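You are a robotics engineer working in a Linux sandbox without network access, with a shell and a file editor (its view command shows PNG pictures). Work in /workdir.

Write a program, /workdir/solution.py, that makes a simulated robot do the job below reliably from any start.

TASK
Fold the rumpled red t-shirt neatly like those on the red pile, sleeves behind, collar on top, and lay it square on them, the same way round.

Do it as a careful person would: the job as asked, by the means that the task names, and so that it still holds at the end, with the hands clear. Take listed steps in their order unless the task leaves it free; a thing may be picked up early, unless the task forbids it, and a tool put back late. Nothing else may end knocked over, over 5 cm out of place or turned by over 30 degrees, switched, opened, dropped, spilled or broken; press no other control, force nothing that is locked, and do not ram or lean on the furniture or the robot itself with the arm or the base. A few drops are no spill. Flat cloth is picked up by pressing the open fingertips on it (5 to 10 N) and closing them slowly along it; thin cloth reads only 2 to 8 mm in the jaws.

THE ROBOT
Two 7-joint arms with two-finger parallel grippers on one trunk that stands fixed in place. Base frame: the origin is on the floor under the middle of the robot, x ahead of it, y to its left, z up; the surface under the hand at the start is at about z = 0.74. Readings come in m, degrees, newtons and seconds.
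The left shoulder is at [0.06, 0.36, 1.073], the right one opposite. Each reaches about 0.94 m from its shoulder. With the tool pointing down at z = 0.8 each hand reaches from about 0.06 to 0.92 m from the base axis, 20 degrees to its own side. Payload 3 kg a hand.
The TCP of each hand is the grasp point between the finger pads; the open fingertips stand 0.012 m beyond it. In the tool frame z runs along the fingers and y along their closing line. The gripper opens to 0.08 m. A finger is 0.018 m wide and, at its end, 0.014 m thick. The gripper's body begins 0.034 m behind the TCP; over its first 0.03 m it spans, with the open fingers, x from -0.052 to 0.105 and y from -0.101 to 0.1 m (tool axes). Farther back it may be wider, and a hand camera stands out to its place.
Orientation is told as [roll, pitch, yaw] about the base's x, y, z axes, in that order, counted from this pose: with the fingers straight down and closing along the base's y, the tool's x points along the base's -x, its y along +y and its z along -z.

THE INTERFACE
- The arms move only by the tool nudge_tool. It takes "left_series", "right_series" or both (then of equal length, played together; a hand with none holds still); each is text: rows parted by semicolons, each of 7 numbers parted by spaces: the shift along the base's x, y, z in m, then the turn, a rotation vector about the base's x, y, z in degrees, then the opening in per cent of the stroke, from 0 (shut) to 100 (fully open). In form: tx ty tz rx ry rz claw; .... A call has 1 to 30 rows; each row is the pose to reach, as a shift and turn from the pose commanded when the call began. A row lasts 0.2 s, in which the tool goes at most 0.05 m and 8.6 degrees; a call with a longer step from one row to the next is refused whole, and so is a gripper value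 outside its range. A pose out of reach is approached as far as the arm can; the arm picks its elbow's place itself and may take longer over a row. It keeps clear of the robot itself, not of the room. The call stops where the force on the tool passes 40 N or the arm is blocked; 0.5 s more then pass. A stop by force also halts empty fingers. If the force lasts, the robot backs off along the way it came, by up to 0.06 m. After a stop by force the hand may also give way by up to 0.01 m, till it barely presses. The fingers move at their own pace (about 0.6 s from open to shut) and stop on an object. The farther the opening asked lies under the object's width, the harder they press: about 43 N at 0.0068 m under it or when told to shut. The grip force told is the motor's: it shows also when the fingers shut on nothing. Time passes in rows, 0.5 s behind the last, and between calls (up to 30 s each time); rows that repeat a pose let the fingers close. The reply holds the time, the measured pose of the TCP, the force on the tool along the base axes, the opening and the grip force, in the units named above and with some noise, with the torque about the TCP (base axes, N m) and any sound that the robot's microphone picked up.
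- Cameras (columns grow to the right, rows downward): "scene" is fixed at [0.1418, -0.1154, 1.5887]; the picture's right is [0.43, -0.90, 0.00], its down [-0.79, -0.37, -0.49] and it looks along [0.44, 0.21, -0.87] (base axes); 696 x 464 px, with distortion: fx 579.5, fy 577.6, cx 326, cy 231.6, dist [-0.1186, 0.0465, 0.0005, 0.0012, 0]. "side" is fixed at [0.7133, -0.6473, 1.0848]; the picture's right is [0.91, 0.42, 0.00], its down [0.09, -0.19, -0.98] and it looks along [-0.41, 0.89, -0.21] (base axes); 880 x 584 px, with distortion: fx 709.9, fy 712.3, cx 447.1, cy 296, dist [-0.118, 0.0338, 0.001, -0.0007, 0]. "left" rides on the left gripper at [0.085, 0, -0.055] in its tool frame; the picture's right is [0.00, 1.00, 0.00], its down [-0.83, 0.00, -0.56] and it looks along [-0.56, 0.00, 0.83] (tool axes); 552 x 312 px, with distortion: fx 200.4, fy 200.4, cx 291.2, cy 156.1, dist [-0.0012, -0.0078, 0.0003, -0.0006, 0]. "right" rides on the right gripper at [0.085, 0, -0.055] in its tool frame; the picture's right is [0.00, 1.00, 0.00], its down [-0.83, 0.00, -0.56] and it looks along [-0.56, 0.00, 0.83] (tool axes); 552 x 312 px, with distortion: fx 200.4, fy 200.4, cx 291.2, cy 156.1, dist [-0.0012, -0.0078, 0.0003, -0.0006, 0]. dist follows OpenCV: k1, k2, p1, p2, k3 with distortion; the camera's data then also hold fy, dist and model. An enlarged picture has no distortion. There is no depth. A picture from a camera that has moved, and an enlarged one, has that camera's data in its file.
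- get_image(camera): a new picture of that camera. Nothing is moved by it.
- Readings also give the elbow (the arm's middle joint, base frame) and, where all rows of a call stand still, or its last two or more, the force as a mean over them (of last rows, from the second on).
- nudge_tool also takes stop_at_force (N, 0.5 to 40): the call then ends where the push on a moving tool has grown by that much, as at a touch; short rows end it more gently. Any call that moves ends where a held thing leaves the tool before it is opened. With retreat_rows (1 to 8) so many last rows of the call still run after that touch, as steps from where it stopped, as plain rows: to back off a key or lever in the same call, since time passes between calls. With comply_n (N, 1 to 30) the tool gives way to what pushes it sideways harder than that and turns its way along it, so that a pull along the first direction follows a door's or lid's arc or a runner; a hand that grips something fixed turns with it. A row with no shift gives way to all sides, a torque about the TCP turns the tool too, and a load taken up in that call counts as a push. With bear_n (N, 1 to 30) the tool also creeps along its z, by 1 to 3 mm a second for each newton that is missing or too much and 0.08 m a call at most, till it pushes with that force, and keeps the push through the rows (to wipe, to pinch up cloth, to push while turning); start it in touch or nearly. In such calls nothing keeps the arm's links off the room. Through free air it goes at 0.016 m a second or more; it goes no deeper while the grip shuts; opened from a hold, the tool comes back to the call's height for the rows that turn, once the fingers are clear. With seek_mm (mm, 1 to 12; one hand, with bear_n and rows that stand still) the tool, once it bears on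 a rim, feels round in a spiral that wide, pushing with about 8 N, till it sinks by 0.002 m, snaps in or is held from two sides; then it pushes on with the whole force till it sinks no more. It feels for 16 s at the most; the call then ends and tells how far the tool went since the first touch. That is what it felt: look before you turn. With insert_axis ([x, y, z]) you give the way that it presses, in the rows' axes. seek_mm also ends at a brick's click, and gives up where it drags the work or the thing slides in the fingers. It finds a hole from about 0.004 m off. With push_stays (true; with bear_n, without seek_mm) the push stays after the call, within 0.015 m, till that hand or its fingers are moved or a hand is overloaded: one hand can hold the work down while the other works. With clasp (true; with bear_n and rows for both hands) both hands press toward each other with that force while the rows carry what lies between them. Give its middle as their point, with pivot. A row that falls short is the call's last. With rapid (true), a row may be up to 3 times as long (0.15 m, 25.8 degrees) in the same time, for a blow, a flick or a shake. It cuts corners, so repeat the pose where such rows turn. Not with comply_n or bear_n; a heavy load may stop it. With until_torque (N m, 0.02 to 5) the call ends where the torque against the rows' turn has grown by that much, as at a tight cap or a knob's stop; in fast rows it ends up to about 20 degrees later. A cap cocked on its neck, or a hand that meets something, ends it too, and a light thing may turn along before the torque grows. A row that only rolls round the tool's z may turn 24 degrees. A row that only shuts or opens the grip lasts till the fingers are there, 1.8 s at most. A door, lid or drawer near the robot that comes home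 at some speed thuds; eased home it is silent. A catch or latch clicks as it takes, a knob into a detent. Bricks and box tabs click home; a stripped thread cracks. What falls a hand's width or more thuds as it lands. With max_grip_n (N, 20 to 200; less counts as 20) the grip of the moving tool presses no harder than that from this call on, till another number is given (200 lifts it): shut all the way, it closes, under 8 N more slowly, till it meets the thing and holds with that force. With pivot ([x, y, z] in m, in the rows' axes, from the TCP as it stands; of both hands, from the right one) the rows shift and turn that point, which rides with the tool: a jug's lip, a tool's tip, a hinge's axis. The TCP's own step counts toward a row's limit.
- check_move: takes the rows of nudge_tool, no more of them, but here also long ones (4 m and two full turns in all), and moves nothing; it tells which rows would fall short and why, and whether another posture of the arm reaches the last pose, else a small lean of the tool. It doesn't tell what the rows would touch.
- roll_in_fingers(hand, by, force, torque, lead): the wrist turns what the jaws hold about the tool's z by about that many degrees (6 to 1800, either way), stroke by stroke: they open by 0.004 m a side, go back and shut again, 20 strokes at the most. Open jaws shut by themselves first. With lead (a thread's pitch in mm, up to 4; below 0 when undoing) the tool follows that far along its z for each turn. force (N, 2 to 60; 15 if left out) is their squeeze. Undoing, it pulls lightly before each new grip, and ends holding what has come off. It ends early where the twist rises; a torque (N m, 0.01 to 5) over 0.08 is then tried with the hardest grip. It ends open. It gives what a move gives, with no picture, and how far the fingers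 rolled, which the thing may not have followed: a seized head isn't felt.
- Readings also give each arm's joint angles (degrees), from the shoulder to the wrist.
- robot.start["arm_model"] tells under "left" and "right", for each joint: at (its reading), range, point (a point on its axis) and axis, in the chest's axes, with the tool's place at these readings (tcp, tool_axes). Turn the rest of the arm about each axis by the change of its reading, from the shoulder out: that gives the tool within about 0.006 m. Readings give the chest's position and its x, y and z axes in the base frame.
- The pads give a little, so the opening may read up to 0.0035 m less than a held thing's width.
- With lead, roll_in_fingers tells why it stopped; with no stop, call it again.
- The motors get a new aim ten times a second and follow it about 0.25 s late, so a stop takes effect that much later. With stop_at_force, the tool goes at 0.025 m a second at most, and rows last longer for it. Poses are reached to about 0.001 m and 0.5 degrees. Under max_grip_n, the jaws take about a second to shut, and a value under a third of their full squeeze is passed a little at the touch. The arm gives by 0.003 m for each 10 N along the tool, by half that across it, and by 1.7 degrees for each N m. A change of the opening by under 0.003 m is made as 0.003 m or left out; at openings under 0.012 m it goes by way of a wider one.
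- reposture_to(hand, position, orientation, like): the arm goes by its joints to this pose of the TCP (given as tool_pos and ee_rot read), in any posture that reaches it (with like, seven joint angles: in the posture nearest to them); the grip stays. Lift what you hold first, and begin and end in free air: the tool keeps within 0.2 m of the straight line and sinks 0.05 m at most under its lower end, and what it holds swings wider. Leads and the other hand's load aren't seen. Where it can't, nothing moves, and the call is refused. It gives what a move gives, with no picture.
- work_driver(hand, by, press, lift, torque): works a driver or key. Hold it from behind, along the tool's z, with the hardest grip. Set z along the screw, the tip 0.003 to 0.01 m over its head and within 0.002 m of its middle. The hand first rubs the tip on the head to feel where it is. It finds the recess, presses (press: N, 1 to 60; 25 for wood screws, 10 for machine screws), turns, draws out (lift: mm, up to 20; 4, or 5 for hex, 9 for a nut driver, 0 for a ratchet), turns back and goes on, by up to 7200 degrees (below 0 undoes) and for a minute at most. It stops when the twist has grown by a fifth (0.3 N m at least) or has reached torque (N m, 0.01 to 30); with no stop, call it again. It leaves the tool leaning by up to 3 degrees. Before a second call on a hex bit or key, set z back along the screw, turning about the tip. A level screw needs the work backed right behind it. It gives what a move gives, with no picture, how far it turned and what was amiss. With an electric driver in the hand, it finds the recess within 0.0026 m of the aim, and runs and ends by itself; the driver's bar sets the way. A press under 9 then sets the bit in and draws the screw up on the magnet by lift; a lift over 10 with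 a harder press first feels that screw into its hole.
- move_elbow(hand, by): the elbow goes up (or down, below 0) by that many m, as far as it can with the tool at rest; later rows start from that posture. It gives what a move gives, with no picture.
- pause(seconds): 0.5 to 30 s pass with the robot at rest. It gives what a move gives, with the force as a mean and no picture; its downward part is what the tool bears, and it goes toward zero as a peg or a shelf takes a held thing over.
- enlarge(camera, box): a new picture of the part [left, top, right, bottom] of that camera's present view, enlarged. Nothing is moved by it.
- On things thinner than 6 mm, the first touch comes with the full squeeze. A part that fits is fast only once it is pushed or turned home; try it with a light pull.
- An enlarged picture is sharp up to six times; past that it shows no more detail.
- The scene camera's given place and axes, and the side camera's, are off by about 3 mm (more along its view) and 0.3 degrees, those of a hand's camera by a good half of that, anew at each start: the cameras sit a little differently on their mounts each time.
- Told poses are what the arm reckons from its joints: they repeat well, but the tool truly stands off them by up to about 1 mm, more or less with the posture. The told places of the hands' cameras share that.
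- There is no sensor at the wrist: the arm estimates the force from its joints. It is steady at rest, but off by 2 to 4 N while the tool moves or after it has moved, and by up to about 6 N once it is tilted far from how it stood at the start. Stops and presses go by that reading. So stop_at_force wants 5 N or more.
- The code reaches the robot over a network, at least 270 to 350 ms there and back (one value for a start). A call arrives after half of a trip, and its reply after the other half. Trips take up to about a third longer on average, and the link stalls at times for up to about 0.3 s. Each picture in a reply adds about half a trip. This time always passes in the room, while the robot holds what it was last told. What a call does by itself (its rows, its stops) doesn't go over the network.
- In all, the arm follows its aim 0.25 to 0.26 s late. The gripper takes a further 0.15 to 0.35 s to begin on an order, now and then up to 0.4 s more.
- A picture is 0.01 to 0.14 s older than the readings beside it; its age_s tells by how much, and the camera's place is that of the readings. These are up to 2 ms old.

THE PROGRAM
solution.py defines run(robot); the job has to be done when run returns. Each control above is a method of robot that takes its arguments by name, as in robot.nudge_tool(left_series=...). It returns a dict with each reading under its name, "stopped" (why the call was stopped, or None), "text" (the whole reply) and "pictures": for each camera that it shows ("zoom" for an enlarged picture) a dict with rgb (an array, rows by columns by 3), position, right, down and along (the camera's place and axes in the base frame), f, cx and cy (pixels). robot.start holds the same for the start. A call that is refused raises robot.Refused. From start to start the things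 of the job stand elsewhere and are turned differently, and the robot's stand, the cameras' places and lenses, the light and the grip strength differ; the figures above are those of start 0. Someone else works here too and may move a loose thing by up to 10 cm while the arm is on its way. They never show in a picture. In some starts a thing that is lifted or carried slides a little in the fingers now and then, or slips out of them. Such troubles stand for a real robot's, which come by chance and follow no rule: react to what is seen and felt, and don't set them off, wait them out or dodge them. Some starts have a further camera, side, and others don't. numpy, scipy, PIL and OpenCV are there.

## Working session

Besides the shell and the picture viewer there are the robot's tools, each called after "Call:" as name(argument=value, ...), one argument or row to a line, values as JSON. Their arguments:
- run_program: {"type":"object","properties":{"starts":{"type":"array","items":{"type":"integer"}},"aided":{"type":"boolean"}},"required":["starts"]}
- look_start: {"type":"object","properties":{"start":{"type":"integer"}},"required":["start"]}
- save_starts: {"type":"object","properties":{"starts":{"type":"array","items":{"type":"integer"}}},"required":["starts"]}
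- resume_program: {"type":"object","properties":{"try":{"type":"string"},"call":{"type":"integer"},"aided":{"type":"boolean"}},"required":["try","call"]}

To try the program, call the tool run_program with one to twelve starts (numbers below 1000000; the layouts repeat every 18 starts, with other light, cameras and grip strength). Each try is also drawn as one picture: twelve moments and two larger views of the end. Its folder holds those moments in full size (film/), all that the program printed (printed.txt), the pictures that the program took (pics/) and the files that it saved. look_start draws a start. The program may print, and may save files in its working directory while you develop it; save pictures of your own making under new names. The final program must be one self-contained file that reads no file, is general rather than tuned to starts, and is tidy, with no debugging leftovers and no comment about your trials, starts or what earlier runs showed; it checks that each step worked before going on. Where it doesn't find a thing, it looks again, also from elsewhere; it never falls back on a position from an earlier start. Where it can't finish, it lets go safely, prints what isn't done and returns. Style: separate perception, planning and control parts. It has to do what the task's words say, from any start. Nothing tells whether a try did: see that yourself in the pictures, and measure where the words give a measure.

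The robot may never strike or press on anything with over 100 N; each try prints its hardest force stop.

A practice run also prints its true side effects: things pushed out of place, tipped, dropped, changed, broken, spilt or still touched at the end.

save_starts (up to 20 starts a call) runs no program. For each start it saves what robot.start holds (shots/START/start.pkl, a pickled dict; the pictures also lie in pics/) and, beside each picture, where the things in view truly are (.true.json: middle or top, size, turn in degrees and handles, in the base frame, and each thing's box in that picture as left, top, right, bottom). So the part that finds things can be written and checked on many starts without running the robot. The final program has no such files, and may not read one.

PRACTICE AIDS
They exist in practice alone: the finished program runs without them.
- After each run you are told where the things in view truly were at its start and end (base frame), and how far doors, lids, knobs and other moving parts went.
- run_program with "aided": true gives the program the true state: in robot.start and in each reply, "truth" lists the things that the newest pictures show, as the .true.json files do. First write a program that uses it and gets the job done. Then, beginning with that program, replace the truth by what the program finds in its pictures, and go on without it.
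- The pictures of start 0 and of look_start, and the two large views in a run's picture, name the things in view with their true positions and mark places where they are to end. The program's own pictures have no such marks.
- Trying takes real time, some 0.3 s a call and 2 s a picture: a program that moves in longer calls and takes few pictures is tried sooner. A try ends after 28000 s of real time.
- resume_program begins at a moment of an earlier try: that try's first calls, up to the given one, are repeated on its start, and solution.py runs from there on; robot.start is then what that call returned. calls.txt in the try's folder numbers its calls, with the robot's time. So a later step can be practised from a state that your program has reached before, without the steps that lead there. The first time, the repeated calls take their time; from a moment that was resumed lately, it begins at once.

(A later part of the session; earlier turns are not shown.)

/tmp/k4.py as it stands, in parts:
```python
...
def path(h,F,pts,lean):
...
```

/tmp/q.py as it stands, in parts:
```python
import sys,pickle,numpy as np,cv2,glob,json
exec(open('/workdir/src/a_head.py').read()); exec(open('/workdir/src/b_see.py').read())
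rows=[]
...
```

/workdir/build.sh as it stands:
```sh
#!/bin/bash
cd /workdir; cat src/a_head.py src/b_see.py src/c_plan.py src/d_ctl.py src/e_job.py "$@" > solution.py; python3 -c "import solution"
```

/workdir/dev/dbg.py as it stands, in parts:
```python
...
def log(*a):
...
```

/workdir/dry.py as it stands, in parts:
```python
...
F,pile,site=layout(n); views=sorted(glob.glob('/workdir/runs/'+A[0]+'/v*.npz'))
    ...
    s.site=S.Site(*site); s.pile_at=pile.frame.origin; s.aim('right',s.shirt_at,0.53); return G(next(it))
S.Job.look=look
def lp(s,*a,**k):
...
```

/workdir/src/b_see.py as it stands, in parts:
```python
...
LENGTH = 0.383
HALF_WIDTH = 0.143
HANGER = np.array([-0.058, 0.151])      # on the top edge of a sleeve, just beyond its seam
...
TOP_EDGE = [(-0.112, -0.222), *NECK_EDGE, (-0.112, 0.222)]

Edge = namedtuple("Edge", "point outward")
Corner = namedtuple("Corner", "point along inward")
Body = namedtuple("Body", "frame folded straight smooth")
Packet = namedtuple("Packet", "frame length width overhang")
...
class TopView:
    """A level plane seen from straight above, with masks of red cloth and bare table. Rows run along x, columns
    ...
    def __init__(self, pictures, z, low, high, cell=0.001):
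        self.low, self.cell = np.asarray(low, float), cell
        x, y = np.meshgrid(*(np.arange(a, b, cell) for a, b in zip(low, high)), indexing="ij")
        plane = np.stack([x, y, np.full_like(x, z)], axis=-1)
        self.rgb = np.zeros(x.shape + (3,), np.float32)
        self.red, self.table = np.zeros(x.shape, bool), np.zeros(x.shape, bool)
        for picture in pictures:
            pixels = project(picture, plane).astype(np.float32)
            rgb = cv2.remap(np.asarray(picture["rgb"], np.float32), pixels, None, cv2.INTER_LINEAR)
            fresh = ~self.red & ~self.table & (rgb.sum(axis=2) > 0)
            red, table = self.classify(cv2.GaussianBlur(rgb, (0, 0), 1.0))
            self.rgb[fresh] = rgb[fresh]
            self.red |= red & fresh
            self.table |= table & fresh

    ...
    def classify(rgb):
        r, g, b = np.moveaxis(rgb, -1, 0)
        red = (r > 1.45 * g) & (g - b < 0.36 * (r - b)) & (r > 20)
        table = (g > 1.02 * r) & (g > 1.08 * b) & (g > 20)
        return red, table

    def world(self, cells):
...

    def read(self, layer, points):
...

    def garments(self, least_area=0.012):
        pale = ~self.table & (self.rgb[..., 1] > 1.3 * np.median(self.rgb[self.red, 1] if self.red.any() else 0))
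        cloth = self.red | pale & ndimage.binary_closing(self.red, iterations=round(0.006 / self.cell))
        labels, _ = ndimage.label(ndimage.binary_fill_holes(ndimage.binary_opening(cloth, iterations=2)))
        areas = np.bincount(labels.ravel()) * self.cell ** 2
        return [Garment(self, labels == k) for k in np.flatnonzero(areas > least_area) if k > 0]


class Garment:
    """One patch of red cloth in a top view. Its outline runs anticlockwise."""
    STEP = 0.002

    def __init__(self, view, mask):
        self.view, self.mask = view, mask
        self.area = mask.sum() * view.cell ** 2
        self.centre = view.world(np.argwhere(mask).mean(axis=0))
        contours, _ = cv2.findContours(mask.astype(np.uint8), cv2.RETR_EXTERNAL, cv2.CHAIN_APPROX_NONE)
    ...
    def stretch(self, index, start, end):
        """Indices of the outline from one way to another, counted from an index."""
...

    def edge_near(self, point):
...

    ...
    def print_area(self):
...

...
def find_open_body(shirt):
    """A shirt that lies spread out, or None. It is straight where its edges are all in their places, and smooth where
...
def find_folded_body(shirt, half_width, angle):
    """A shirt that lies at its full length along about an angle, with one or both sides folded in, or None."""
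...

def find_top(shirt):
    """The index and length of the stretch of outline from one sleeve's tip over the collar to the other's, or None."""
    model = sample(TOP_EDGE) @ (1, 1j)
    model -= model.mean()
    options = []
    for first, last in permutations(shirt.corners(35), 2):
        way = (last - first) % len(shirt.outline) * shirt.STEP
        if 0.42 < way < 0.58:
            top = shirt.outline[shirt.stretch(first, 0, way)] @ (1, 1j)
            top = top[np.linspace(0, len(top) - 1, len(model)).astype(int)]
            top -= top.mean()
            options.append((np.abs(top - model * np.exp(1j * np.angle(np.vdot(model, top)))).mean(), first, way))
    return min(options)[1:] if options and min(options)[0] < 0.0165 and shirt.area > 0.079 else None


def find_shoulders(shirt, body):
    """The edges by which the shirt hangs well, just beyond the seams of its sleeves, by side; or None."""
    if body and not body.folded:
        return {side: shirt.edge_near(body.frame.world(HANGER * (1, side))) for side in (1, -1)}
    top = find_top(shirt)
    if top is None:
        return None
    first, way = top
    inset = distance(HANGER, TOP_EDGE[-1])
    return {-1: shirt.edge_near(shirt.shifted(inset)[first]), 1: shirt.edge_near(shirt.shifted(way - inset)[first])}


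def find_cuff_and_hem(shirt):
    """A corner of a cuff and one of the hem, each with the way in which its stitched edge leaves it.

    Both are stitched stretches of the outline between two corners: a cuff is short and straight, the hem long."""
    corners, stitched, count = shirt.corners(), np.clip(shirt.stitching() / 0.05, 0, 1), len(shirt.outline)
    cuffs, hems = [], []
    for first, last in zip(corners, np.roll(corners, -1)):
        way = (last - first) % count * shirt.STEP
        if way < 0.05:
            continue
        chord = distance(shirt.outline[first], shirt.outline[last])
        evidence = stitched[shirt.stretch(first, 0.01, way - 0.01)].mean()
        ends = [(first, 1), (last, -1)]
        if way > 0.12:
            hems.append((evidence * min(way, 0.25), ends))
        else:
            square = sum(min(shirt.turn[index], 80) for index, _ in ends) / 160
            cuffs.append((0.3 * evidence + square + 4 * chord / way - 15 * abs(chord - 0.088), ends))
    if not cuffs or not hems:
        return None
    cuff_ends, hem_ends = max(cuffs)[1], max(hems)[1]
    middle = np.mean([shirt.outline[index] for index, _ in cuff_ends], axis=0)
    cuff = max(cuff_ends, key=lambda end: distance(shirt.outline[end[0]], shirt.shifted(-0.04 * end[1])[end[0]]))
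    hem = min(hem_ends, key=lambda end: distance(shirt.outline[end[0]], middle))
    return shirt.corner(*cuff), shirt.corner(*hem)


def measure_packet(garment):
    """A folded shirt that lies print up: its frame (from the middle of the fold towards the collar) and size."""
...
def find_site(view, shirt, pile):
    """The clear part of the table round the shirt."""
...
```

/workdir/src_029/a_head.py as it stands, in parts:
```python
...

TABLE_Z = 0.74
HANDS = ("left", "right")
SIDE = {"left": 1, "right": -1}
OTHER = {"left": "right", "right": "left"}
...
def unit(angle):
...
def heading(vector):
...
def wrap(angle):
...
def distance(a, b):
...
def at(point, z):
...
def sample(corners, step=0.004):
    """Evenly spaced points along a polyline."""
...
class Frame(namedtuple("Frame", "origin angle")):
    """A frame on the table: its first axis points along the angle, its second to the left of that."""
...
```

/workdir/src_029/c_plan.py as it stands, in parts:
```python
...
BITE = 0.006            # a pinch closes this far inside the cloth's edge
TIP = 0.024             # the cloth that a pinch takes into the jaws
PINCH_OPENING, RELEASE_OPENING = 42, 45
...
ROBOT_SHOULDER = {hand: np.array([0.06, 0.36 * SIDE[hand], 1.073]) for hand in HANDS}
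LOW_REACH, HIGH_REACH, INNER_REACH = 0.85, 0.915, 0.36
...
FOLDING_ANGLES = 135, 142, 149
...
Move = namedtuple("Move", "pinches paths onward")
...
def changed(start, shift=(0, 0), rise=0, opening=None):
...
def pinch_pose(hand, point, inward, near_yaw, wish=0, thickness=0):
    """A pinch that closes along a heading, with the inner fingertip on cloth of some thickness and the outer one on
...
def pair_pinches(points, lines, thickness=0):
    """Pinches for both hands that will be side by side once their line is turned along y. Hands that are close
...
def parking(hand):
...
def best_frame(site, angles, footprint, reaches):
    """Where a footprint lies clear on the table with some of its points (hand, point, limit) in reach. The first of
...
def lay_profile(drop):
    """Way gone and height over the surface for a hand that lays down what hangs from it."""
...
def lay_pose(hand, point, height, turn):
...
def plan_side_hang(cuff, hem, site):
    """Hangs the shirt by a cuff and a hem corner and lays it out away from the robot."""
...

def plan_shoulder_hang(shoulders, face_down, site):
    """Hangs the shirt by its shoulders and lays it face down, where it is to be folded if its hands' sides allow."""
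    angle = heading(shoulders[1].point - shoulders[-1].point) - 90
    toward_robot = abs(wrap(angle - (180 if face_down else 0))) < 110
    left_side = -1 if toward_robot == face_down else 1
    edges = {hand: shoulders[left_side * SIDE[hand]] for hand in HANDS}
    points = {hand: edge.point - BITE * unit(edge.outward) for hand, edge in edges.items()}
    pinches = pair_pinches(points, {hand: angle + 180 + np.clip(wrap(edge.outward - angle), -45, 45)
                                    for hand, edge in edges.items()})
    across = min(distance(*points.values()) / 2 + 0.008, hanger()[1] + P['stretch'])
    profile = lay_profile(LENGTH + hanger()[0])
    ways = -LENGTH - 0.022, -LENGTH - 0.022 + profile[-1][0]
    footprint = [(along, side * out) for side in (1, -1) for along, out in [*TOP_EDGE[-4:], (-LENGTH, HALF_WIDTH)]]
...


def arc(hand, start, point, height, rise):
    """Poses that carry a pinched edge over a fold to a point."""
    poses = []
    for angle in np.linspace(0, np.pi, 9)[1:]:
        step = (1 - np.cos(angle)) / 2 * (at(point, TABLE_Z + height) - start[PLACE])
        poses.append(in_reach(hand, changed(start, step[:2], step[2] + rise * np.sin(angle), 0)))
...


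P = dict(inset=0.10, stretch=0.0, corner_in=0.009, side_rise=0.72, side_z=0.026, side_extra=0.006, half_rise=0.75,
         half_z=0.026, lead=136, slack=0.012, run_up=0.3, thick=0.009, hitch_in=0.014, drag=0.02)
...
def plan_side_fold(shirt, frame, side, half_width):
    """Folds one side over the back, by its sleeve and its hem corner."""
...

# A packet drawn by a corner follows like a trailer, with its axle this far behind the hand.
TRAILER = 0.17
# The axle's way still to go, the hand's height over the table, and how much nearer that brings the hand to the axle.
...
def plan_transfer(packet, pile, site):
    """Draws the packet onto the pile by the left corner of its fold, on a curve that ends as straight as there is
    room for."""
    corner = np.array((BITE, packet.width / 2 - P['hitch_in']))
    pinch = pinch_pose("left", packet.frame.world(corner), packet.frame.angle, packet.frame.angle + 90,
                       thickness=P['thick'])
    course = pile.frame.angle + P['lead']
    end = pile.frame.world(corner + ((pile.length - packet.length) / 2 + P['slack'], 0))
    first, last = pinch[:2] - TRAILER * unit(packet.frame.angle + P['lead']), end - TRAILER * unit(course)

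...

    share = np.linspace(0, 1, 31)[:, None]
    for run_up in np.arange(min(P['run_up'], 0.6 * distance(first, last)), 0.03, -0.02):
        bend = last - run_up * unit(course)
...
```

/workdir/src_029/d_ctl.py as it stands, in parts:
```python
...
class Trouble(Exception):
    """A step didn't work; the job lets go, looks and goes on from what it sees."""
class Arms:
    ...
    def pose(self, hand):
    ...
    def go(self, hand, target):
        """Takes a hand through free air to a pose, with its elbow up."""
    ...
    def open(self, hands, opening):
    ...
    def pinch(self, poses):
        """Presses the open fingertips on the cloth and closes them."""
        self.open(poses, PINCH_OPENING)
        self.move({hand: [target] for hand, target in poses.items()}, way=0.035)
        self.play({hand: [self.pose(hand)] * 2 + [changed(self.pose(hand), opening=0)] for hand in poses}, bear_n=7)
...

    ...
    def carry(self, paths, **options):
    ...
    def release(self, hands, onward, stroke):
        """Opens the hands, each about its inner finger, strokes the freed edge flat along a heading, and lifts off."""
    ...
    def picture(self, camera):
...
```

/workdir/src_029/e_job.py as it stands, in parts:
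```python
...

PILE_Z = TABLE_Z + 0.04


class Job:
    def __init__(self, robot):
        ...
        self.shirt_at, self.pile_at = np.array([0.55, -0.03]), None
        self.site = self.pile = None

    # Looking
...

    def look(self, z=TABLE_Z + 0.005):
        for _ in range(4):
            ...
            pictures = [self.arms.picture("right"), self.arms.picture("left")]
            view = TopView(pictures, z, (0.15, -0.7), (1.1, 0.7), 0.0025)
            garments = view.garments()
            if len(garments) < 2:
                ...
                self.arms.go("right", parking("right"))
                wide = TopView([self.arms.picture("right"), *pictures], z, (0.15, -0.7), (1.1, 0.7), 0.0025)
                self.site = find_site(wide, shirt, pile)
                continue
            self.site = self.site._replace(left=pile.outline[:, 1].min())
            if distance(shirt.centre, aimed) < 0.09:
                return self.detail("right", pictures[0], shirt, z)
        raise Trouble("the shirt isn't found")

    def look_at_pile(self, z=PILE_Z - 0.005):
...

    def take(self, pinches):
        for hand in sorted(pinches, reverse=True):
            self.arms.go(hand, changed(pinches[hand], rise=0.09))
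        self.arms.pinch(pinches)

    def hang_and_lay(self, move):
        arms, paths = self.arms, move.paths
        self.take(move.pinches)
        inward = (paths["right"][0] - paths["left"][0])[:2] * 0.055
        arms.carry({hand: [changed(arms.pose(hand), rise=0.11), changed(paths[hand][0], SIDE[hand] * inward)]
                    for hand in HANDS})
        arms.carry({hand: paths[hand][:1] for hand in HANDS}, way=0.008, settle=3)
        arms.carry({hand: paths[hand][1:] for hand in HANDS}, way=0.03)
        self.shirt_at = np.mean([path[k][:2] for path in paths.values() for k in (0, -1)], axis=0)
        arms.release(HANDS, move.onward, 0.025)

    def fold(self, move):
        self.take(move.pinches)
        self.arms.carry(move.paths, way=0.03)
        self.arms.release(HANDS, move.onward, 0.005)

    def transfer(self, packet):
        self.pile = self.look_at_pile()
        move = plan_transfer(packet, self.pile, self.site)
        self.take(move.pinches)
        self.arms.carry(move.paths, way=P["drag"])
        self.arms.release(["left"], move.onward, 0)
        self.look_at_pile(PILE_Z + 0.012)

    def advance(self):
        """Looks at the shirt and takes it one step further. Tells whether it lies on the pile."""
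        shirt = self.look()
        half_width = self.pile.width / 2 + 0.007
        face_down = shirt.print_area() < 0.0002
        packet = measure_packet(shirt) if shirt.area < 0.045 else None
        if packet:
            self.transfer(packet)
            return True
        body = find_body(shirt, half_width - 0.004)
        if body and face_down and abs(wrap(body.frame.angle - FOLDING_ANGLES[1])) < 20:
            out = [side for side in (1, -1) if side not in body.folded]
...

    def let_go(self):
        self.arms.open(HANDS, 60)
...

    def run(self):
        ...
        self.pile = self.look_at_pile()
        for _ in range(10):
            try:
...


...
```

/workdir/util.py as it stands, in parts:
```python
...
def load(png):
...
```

```bash
cd /workdir && python3 - <<'E'
import re
p='src/b_see.py'; s=open(p).read()
s=s.replace('''            fresh = ~self.red & ~self.table & (rgb.sum(axis=2) > 0)
            red, table = self.classify(cv2.GaussianBlur(rgb, (0, 0), 1.0))
''','''            fresh = ~self.red & ~self.table & (rgb.sum(axis=2) > 0)
            rgb = self.balanced(rgb)
            red, table = self.classify(rgb)
''')
s=s.replace('''        r, g, b = np.moveaxis(rgb, -1, 0)
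        red = (r > 1.45 * g) & (g - b < 0.36 * (r - b)) & (r > 20)
        table = (g > 1.02 * r) & (g > 1.08 * b) & (g > 20)
        return red, table
''','''        r, g, b = np.moveaxis(cv2.GaussianBlur(rgb, (0, 0), 1.0), -1, 0)
        red = (r > 1.45 * g) & (g - b < 0.36 * (r - b)) & (r > 20)
        table = (g > r) & (g > 1.12 * b) & (g > 20)
        return red, table

    def balanced(self, rgb):
        """Colours without the camera's cast, which shows on the table round the cloth."""
        red = ndimage.binary_opening(self.classify(rgb)[0], iterations=2)
        away = ndimage.distance_transform_edt(~red) * self.cell
        ring = rgb[(away > 0.015) & (away < 0.06) & (rgb[..., 1] > 1.08 * rgb[..., 2])]
        if not red.any() or len(ring) < 100:
            return rgb
        return rgb * np.clip(TABLE_HUE / np.median(ring / ring[:, 1:2], axis=0), 0.8, 1.25).astype(np.float32)
''')
s=s.replace('''Edge = namedtuple''','''TABLE_HUE = np.array([0.915, 1, 0.785])

Edge = namedtuple''',1)
s=s.replace('''    def garments(self''','''    def differs(self, other):
        """Whether cloth lies where another view of the same plane shows table, or the other way round."""
        swapped = ndimage.binary_opening(self.red & other.table | self.table & other.red, iterations=2)
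        return swapped.sum() * self.cell ** 2 > 0.001

    def garments(self''')
a=s.index('def find_top'); b=s.index('def find_cuff_and_hem')
s=s[:a]+'''def find_top(shirt):
    """The edge from one sleeve's tip over the collar to the other's, where it lies open, or None."""
    model = sample(TOP_EDGE) @ (1, 1j)
    options = []
    for first, last in permutations(shirt.corners(35), 2):
        way = (last - first) % len(shirt.outline) * shirt.STEP
        if 0.42 < way < 0.58:
            edge = shirt.outline[shirt.stretch(first, 0, way)]
            top = edge[np.linspace(0, len(edge) - 1, len(model)).astype(int)] @ (1, 1j)
            turn = np.exp(1j * np.angle(np.vdot(model - model.mean(), top - top.mean())))
            origin = top.mean() - model.mean() * turn
            frame = Frame(np.array([origin.real, origin.imag]), np.angle(turn, deg=True))
            options.append((np.abs(top - origin - model * turn).mean(), frame, edge))
    error, frame, edge = min(options, key=lambda option: option[0], default=(1, None, None))
    if error > 0.0165 or shirt.area < 0.079:
        return None
    inset = round(distance(HANGER, TOP_EDGE[-1]) / shirt.STEP)
    return Top(frame, {-1: shirt.edge_near(edge[inset]), 1: shirt.edge_near(edge[-1 - inset])})


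def top_of(shirt, frame):
    return Top(frame, {side: shirt.edge_near(frame.world(HANGER * (1, side))) for side in (1, -1)})


def corners_of_side(shirt, frame, side):
    """The tip of the sleeve and the hem corner on one side of a shirt whose frame is known."""
    corners = shirt.corners(35)
    nearest = [min(corners, key=lambda index: distance(shirt.outline[index], frame.world((along, side * across))))
               for along, across in (TOP_EDGE[-1], (-LENGTH, HALF_WIDTH))]
    return [shirt.corner(index, side) for index in nearest]


'''+s[b:]
s=s.replace('''Body = namedtuple''','''Top = namedtuple("Top", "frame hangers")
Body = namedtuple''',1)
open(p,'w').write(s)

p='src/c_plan.py'; s=open(p).read()
a=s.index('def plan_shoulder_hang'); b=s.index('def arc(')
s=s[:a]+'''def plan_shoulder_hang(top, site):
    """Hangs the shirt by its shoulders and lays it out towards the robot, where it is to be folded."""
    angle = heading(top.hangers[1].point - top.hangers[-1].point) - 90
    left_side = 1 if abs(wrap(angle)) < 90 else -1
    edges = {hand: top.hangers[left_side * SIDE[hand]] for hand in HANDS}
    points = {hand: edge.point - BITE * unit(edge.outward) for hand, edge in edges.items()}
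    pinches = pair_pinches(points, {hand: angle + 180 + np.clip(wrap(edge.outward - angle), -45, 45)
                                    for hand, edge in edges.items()})
    across = min(distance(*points.values()) / 2 + 0.008, HANGER[1])
    profile = [(way - LENGTH - 0.022, height) for way, height in lay_profile(LENGTH + HANGER[0])]
    footprint = [(along, side * out) for side in (1, -1) for along, out in [*TOP_EDGE[-4:], (-LENGTH, HALF_WIDTH)]]
    goal = best_frame(site, FOLDING_ANGLES, footprint,
                      [("left", (-LENGTH, -across), HIGH_REACH), ("right", (-LENGTH + 0.05, -HALF_WIDTH), LOW_REACH),
                       ("left", (-0.12, 0.2), LOW_REACH), ("right", (profile[-1][0], across), LOW_REACH)])
    paths = {hand: [lay_pose(hand, goal.world((along, -SIDE[hand] * across)), height, goal.angle - 180)
                    for along, height in profile] for hand in HANDS}
    return Move(pinches, paths, goal.angle)


'''+s[b:]
s=s.replace('''def arc(hand, start, point, height, rise):
    """Poses that carry a pinched edge over a fold to a point."""''','''def arc(hand, start, point, rise):
    """Poses that carry a pinched edge over a fold to a point."""''').replace('at(point, TABLE_Z + height) - start','at(point, TABLE_Z + 0.026) - start')
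a=s.index('P = dict('); b=s.index('# A packet drawn by')
s=s[:a]+'''def plan_side_fold(shirt, body, width):
    """Folds a side over the back, for a packet of some width: first its hem corner, then its sleeve. The second side
    makes up for what the first came out too wide or too narrow."""
    frame, side = body.frame, -1 if 1 in body.folded else 1
    local = frame.local(shirt.outline) * (1, side)
    sleeve = local[(local[:, 0] > -0.17) & (local[:, 0] < -0.105)]
    corner = frame.world((-LENGTH, side * HALF_WIDTH))
    up = np.clip(0.014 + 1.5 * (distance(corner, ROBOT_SHOULDER["right"][:2]) - LOW_REACH), 0.014, 0.07)
    hem = frame.local(shirt.edge_near(frame.world((-LENGTH + up, side * (HALF_WIDTH + 0.01)))).point) * (1, side)
    inward, moves = frame.angle - 90 * side, []
    for hand, (along, across), yaw, line in (("right", hem, frame.angle, width / 2 + 0.005),
                                             ("left", sleeve[sleeve[:, 1].argmax()], frame.angle - 180, width / 2 + 0.01)):
        if body.folded:
            first_side = -local[np.abs(local[:, 0] - along) < 0.04, 1].min()
            line = np.clip(width + 0.003 - first_side, line - 0.014, line + 0.01)
        flap = max(across - line, 0.03)
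        pinch = pinch_pose(hand, frame.world((along, side * (across - BITE))), inward, yaw)
        goal = frame.world((along, side * (across - 2 * flap + TIP - BITE)))
        moves.append(Move({hand: pinch}, {hand: arc(hand, pinch, goal, 0.72 * (flap - 0.012))}, inward))
    return moves


def plan_half_fold(strip, frame):
    """Folds the collar end over the hem, by the shoulders. A strip whose hem is out of reach is drawn nearer first."""
    local = frame.local(strip.outline)
    top = local[(local[:, 0] > -0.08) & (local[:, 0] < -0.035), 1]
    draw = max(0, distance(frame.world((-0.34, -0.07)), ROBOT_SHOULDER["left"][:2]) - 0.78)
    points = {}
    for hand in HANDS:
        side = -SIDE[hand]
        corner = frame.world((-0.02, side * max(np.max(side * top) - 0.009, 0.07)))
        points[hand] = strip.edge_near(corner).point - BITE * unit(frame.angle)
    pinches, paths = pair_pinches(points, dict.fromkeys(HANDS, frame.angle + 180), 0.004), {}
    for hand, point in points.items():
        along, across = frame.local(point)
        drawn = changed(pinches[hand], draw * unit(frame.angle), 0.004, 0)
        goal = frame.world((draw - LENGTH - along - BITE + TIP, across + CREEP))
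        paths[hand] = [drawn] + arc(hand, drawn, goal, 0.12)
    return Move(pinches, paths, frame.angle + 180)


'''+s[b:]
s=s.replace('''# A packet drawn by a corner follows like a trailer, with its axle this far behind the hand.
TRAILER = 0.17''','''# A packet drawn by a corner follows like a trailer, with its axle this far behind the hand and its collar this far
# round from the course. Its top half creeps a little towards the hand.
TRAILER, LEAD, CREEP = 0.15, 141, 0.004''')
s=s.replace("P['hitch_in']","0.014").replace(",\n                       thickness=P['thick'])",", thickness=0.009)").replace("P['lead']","LEAD").replace("P['slack']","0.018").replace("P['run_up']","0.3")
open(p,'w').write(s)

p='src/e_job.py'; s=open(p).read()
s=s.replace('''        self.site = self.pile = None
''','''        self.site = self.pile = self.as_seen = None
        self.hangs = 0
''')
s=s.replace('''            view = TopView(pictures, z, (0.15, -0.7), (1.1, 0.7), 0.0025)
''','''            self.as_seen = table_view([self.arms.picture("scene")])
            view = table_view(pictures)
''').replace('''                wide = TopView([self.arms.picture("right"), *pictures], z, (0.15, -0.7), (1.1, 0.7), 0.0025)
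                self.site = find_site(wide, shirt, pile)
''','''                self.site = find_site(table_view([self.arms.picture("right"), *pictures]), shirt, pile)
''').replace('def look(self, z=TABLE_Z + 0.005):','def look(self):').replace('shirt, z)\n        raise','shirt, CLOTH_Z)\n        raise')
a=s.index('    def take('); b=s.index('    def let_go')
s=s[:a]+'''    def take(self, pinches):
        """Pinches the cloth, unless something has been moved since the last look."""
        for hand in HANDS:
            if hand not in pinches:
                self.arms.go(hand, parking(hand))
        for hand in sorted(pinches, reverse=True):
            self.arms.go(hand, changed(pinches[hand], rise=0.09))
        self.arms.open(pinches, PINCH_OPENING)
        as_seen, self.as_seen = self.as_seen, None
        if as_seen and as_seen.differs(table_view([self.arms.picture("scene")])):
            raise Trouble("something on the table has been moved")
        self.arms.pinch(pinches)

    def hang_and_lay(self, move):
        arms, paths = self.arms, move.paths
        self.take(move.pinches)
        inward = (paths["right"][0] - paths["left"][0])[:2] * 0.055
        arms.carry({hand: [changed(arms.pose(hand), rise=0.11), changed(paths[hand][0], SIDE[hand] * inward)]
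                    for hand in HANDS})
        arms.carry({hand: paths[hand][:1] for hand in HANDS}, way=0.008, settle=3)
        arms.carry({hand: paths[hand][1:] for hand in HANDS}, way=0.03)
        self.shirt_at = np.mean([path[k][:2] for path in paths.values() for k in (0, -1)], axis=0)
        arms.release(HANDS, move.onward, 0.025)

    def carry_out(self, move, way, stroke):
        self.take(move.pinches)
        self.arms.carry(move.paths, way=way)
        self.arms.release(move.paths, move.onward, stroke)

    def spread(self, shirt, body, face_down):
        """Hangs the shirt up and lays it out: by its shoulders where that leaves it face down, else by a side."""
        top = top_of(shirt, body.frame) if body and not body.folded else find_top(shirt)
        if top and (abs(wrap(top.frame.angle)) > 90) == face_down:
            self.hangs += 1
            self.hang_and_lay(plan_shoulder_hang(top, self.site))
        elif top:
            side = -1 if (wrap(top.frame.angle) > 0) == face_down else 1
            self.hang_and_lay(plan_side_hang(*corners_of_side(shirt, top.frame, side), self.site))
        else:
            self.hang_and_lay(plan_side_hang(*find_cuff_and_hem(shirt), self.site))

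    def fold(self, shirt, body):
        if len(body.folded) < 2:
            for move in plan_side_fold(shirt, body, self.pile.width):
                self.carry_out(move, 0.03, 0.005)
        else:
            self.carry_out(plan_half_fold(shirt, body.frame), 0.03, 0.02)
            self.shirt_at = body.frame.world((-0.75 * LENGTH, 0))

    def transfer(self, packet):
        self.pile = self.look_at_pile()
        self.carry_out(plan_transfer(packet, self.pile, self.site), 0.02, 0)
        self.look_at_pile(PILE_Z + 0.012)

    def advance(self):
        """Looks at the shirt and takes it one step further. Tells whether it lies on the pile."""
        shirt = self.look()
        packet = measure_packet(shirt) if shirt.area < 0.045 else None
        if packet:
            self.transfer(packet)
            return True
        face_down = shirt.print_area() < 0.0002
        body = find_open_body(shirt) or find_folded_body(shirt, self.pile.width / 2 + 0.003, FOLDING_ANGLES[1])
        placed = body and face_down and abs(wrap(body.frame.angle - FOLDING_ANGLES[1])) < 20
        if placed and (body.smooth or body.straight and self.hangs >= 3):
            self.fold(shirt, body)
        else:
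            self.spread(shirt, body, face_down)
        return False

'''+s[b:]
s=s.replace('range(10)','range(12)')
open(p,'w').write(s)
p='src/d_ctl.py'; s=open(p).read()
s=s.replace('''        self.open(poses, PINCH_OPENING)
        self.move({hand: [target]''','''        self.move({hand: [target]''')
open(p,'w').write(s)
p='src/b_see.py'; s=open(p).read()
s=s.replace('''class Garment:''','''def table_view(pictures):
    return TopView(pictures, CLOTH_Z, (0.15, -0.7), (1.1, 0.7), 0.0025)


class Garment:''')
open(p,'w').write(s)
p='src/a_head.py'; s=open(p).read()
s=s.replace('TABLE_Z = 0.74\n','TABLE_Z = 0.74\nCLOTH_Z, PILE_Z = TABLE_Z + 0.005, TABLE_Z + 0.04\n')
open(p,'w').write(s)
p='src/e_job.py'; s=open(p).read()
s=s.replace('PILE_Z = TABLE_Z + 0.04\n\n\n','')
open(p,'w').write(s)
E
cat >> dev/dbg.py <<'E'
def _ldiff(s,o):
    a=ndimage.binary_opening(s.red & o.table | s.table & o.red, iterations=2).sum()*s.cell**2; log('> swapped %.5f'%a); return _diff(s,o)
_diff=TopView.differs; TopView.differs=_ldiff
E
./build.sh dev/dbg.py
cat > /tmp/q2.py <<'E'
import sys,pickle,numpy as np,cv2,glob
exec(open('/workdir/src/a_head.py').read()); exec(open('/workdir/src/b_see.py').read())
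T=[]
for n,cam in [(107,'right'),(126,'left'),(102,'left'),(123,'left'),(13,'scene'),(108,'scene'),(121,'right'),(133,'left'),(129,'right'),(105,'scene'),(110,'right'),(111,'right')]:
    p=pickle.load(open(f'shots/{n}/start.pkl','rb'))['pictures'][cam]
    v=TopView([p],0.745,(0.15,-0.7),(1.1,0.7),0.0035)
    im=v.rgb.copy(); im[v.table]=im[v.table]*0.5+(0,110,0); im[v.red]=im[v.red]*0.5+(120,0,0)
    T.append(np.clip(im,0,255).astype(np.uint8)[::-1,::-1])
cv2.imwrite('view/a.png',np.vstack([np.hstack(T[i:i+4]) for i in range(0,12,4)])[...,::-1])
E
python3 /tmp/q2.py; python3 /tmp/q.py | head -9; sed -i "s/S.Job.look=look/S.Job.look=look; S.Arms.picture=lambda *a:None/" dry.py; python3 dry.py 029_start17 17
```

```text
table u, v | red u2%, u, v | table g, red r | table share
[[ -0.09  -0.24   0.51   0.69  -0.2   96.79 111.77   0.65]
 [ -0.09  -0.24   0.55   0.72  -0.18 103.   121.65   0.78]
 [ -0.09  -0.24   0.64   0.78  -0.17 126.88 142.7    0.99]
 [ -0.09  -0.24   0.71   0.81  -0.16 153.06 172.44   1.  ]
 [ -0.08  -0.24   0.74   0.82  -0.15 178.74 196.58   1.  ]]
red-table u [0.78 0.87 0.91] v [0.04 0.07 0.08]
(129, 'scene') [ -0.08  -0.24   0.68   0.78  -0.17 143.12 165.17   0.65]
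(121, 'scene') [ -0.08  -0.24   0.69   0.8   -0.18 119.   137.14   0.75]
> measure_packet P[F[(0.430 0.335) -20.9] 0.1876 0.1684 0.0016]
> measure_packet None
> find_open_body None
> find_folded_body None
> find_top None
> find_cuff_and_hem t[C[(0.637 0.174) -170.6 -80.6] C[(0.469 -0.005) -62.0 28.0]]
> plan_side_hang M[{l:(0.627 0.166 0.758 -170.636 0.000 -0.000 42.000), r:(0.480 -0.008 0.758 27.999 13.244 7.
> find_open_body None
> find_folded_body None
> find_top T[F[(0.610 0.088) 119.1] {-1:E[(0.771 0.116) 99.1], 1:E[(0.501 -0.032) 148.7]}]
> plan_shoulder_hang M[{l:(0.772 0.110 0.758 -170.868 0.000 -0.000 42.000), r:(0.506 -0.035 0.758 58.711 7.790
> find_open_body B[F[(0.440 0.047) 134.6] t[] True True]
> plan_side_fold l[M[{r:(0.599 -0.313 0.758 134.623 0.000 0.000 42.000)} {r:l[(0.601 -0.310 0.771 134.623 0.00
> find_open_body None
> find_folded_body B[F[(0.439 0.052) 133.2] t[1] True True]
> plan_side_fold l[M[{r:(0.793 -0.123 0.758 133.211 -0.000 0.000 42.000)} {r:l[(0.791 -0.125 0.771 133.211 0.0
> find_open_body None
> find_folded_body B[F[(0.437 0.047) 135.0] t[1 -1] True True]
> plan_half_fold M[{l:(0.514 0.086 0.762 -134.985 -3.692 -10.448 42.000), r:(0.402 -0.026 0.762 45.015 13.981 
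> measure_packet P[F[(0.534 -0.052) -45.9] 0.1830 0.1748 0.0029]
> measure_packet P[F[(0.430 0.335) -20.9] 0.1876 0.1684 0.0016]
> plan_transfer M[{l:(0.591 -0.006 0.767 44.118 7.479 -7.713 42.000)} {l:l[(0.591 -0.006 0.767 44.118 7.479 -7
> measure_packet P[F[(0.430 0.335) -20.9] 0.1876 0.1684 0.0016]
```

View /workdir/view/a.png

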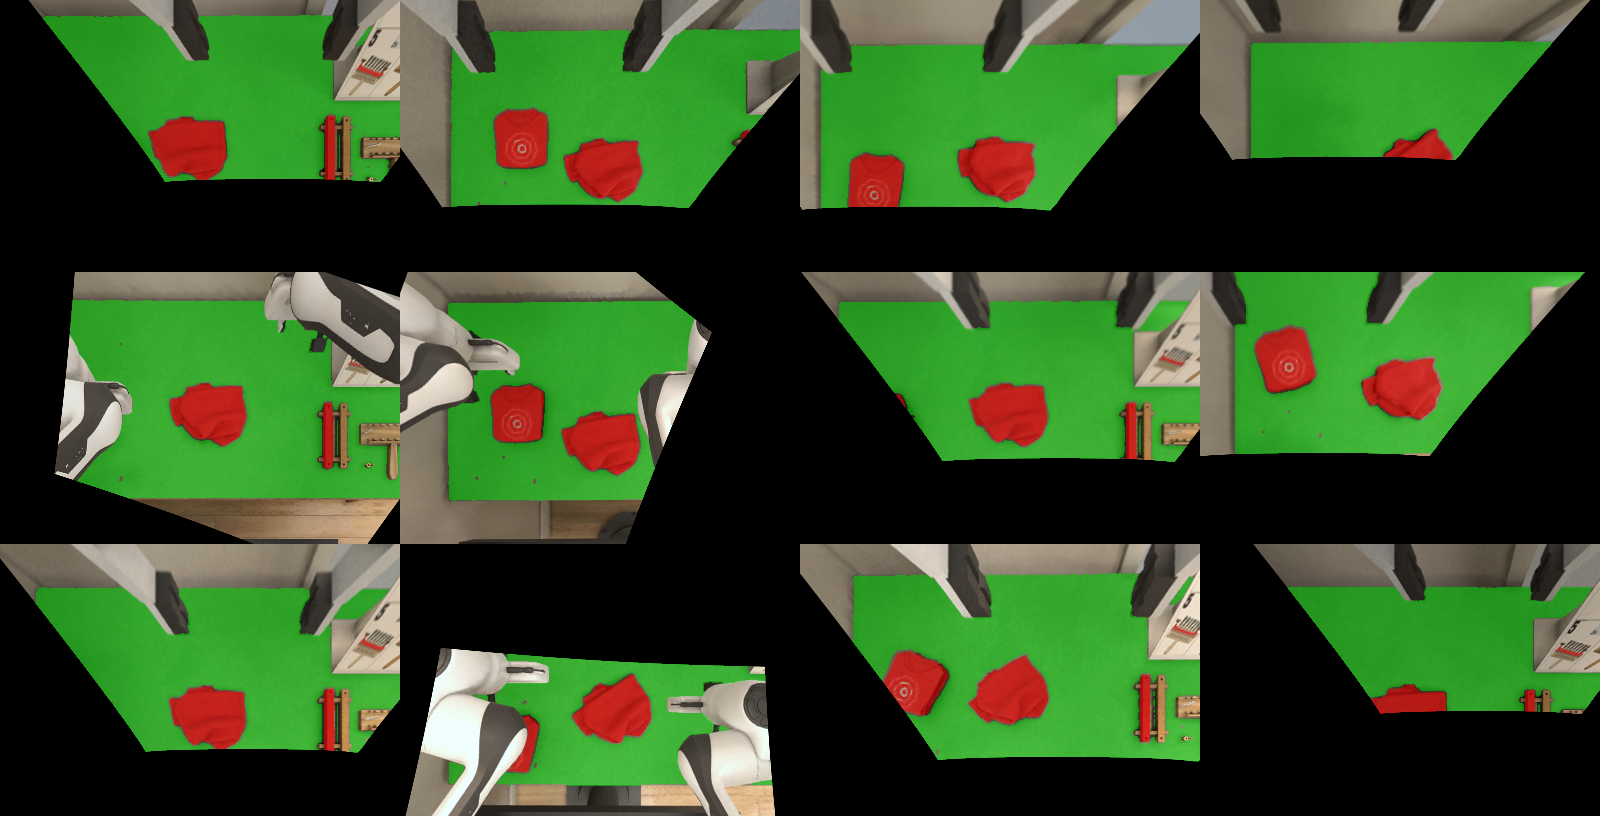

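```bash
cd /workdir && sed -n '/def look(self/,/def look_at_pile/p' solution.py; python3 -m pyflakes solution.py 2>&1 | head
```

```text
    def look(self):
        for _ in range(4):
            aimed = self.shirt_at
            self.aim("right", aimed, 0.53)
            pictures = [self.arms.picture("right"), self.arms.picture("left")]
            self.as_seen = table_view([self.arms.picture("scene")])
            view = table_view(pictures)
            garments = view.garments()
            if len(garments) < 2:
                continue
            if self.pile_at is None:
                pile = max(garments, key=lambda g: g.print_area())
            else:
                pile = min(garments, key=lambda g: distance(g.centre, self.pile_at))
            shirt = max((g for g in garments if g is not pile), key=lambda g: g.area)
            self.shirt_at, self.pile_at = shirt.centre, pile.centre
            if self.site is None:
                self.arms.go("right", parking("right"))
                self.site = find_site(table_view([self.arms.picture("right"), *pictures]), shirt, pile)
                continue
            self.site = self.site._replace(left=pile.outline[:, 1].min())
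            if distance(shirt.centre, aimed) < 0.09:
                return self.detail("right", pictures[0], shirt, CLOTH_Z)
        raise Trouble("the shirt isn't found")

    def look_at_pile(self, z=PILE_Z - 0.005):
python3.13: No module named pyflakes
```

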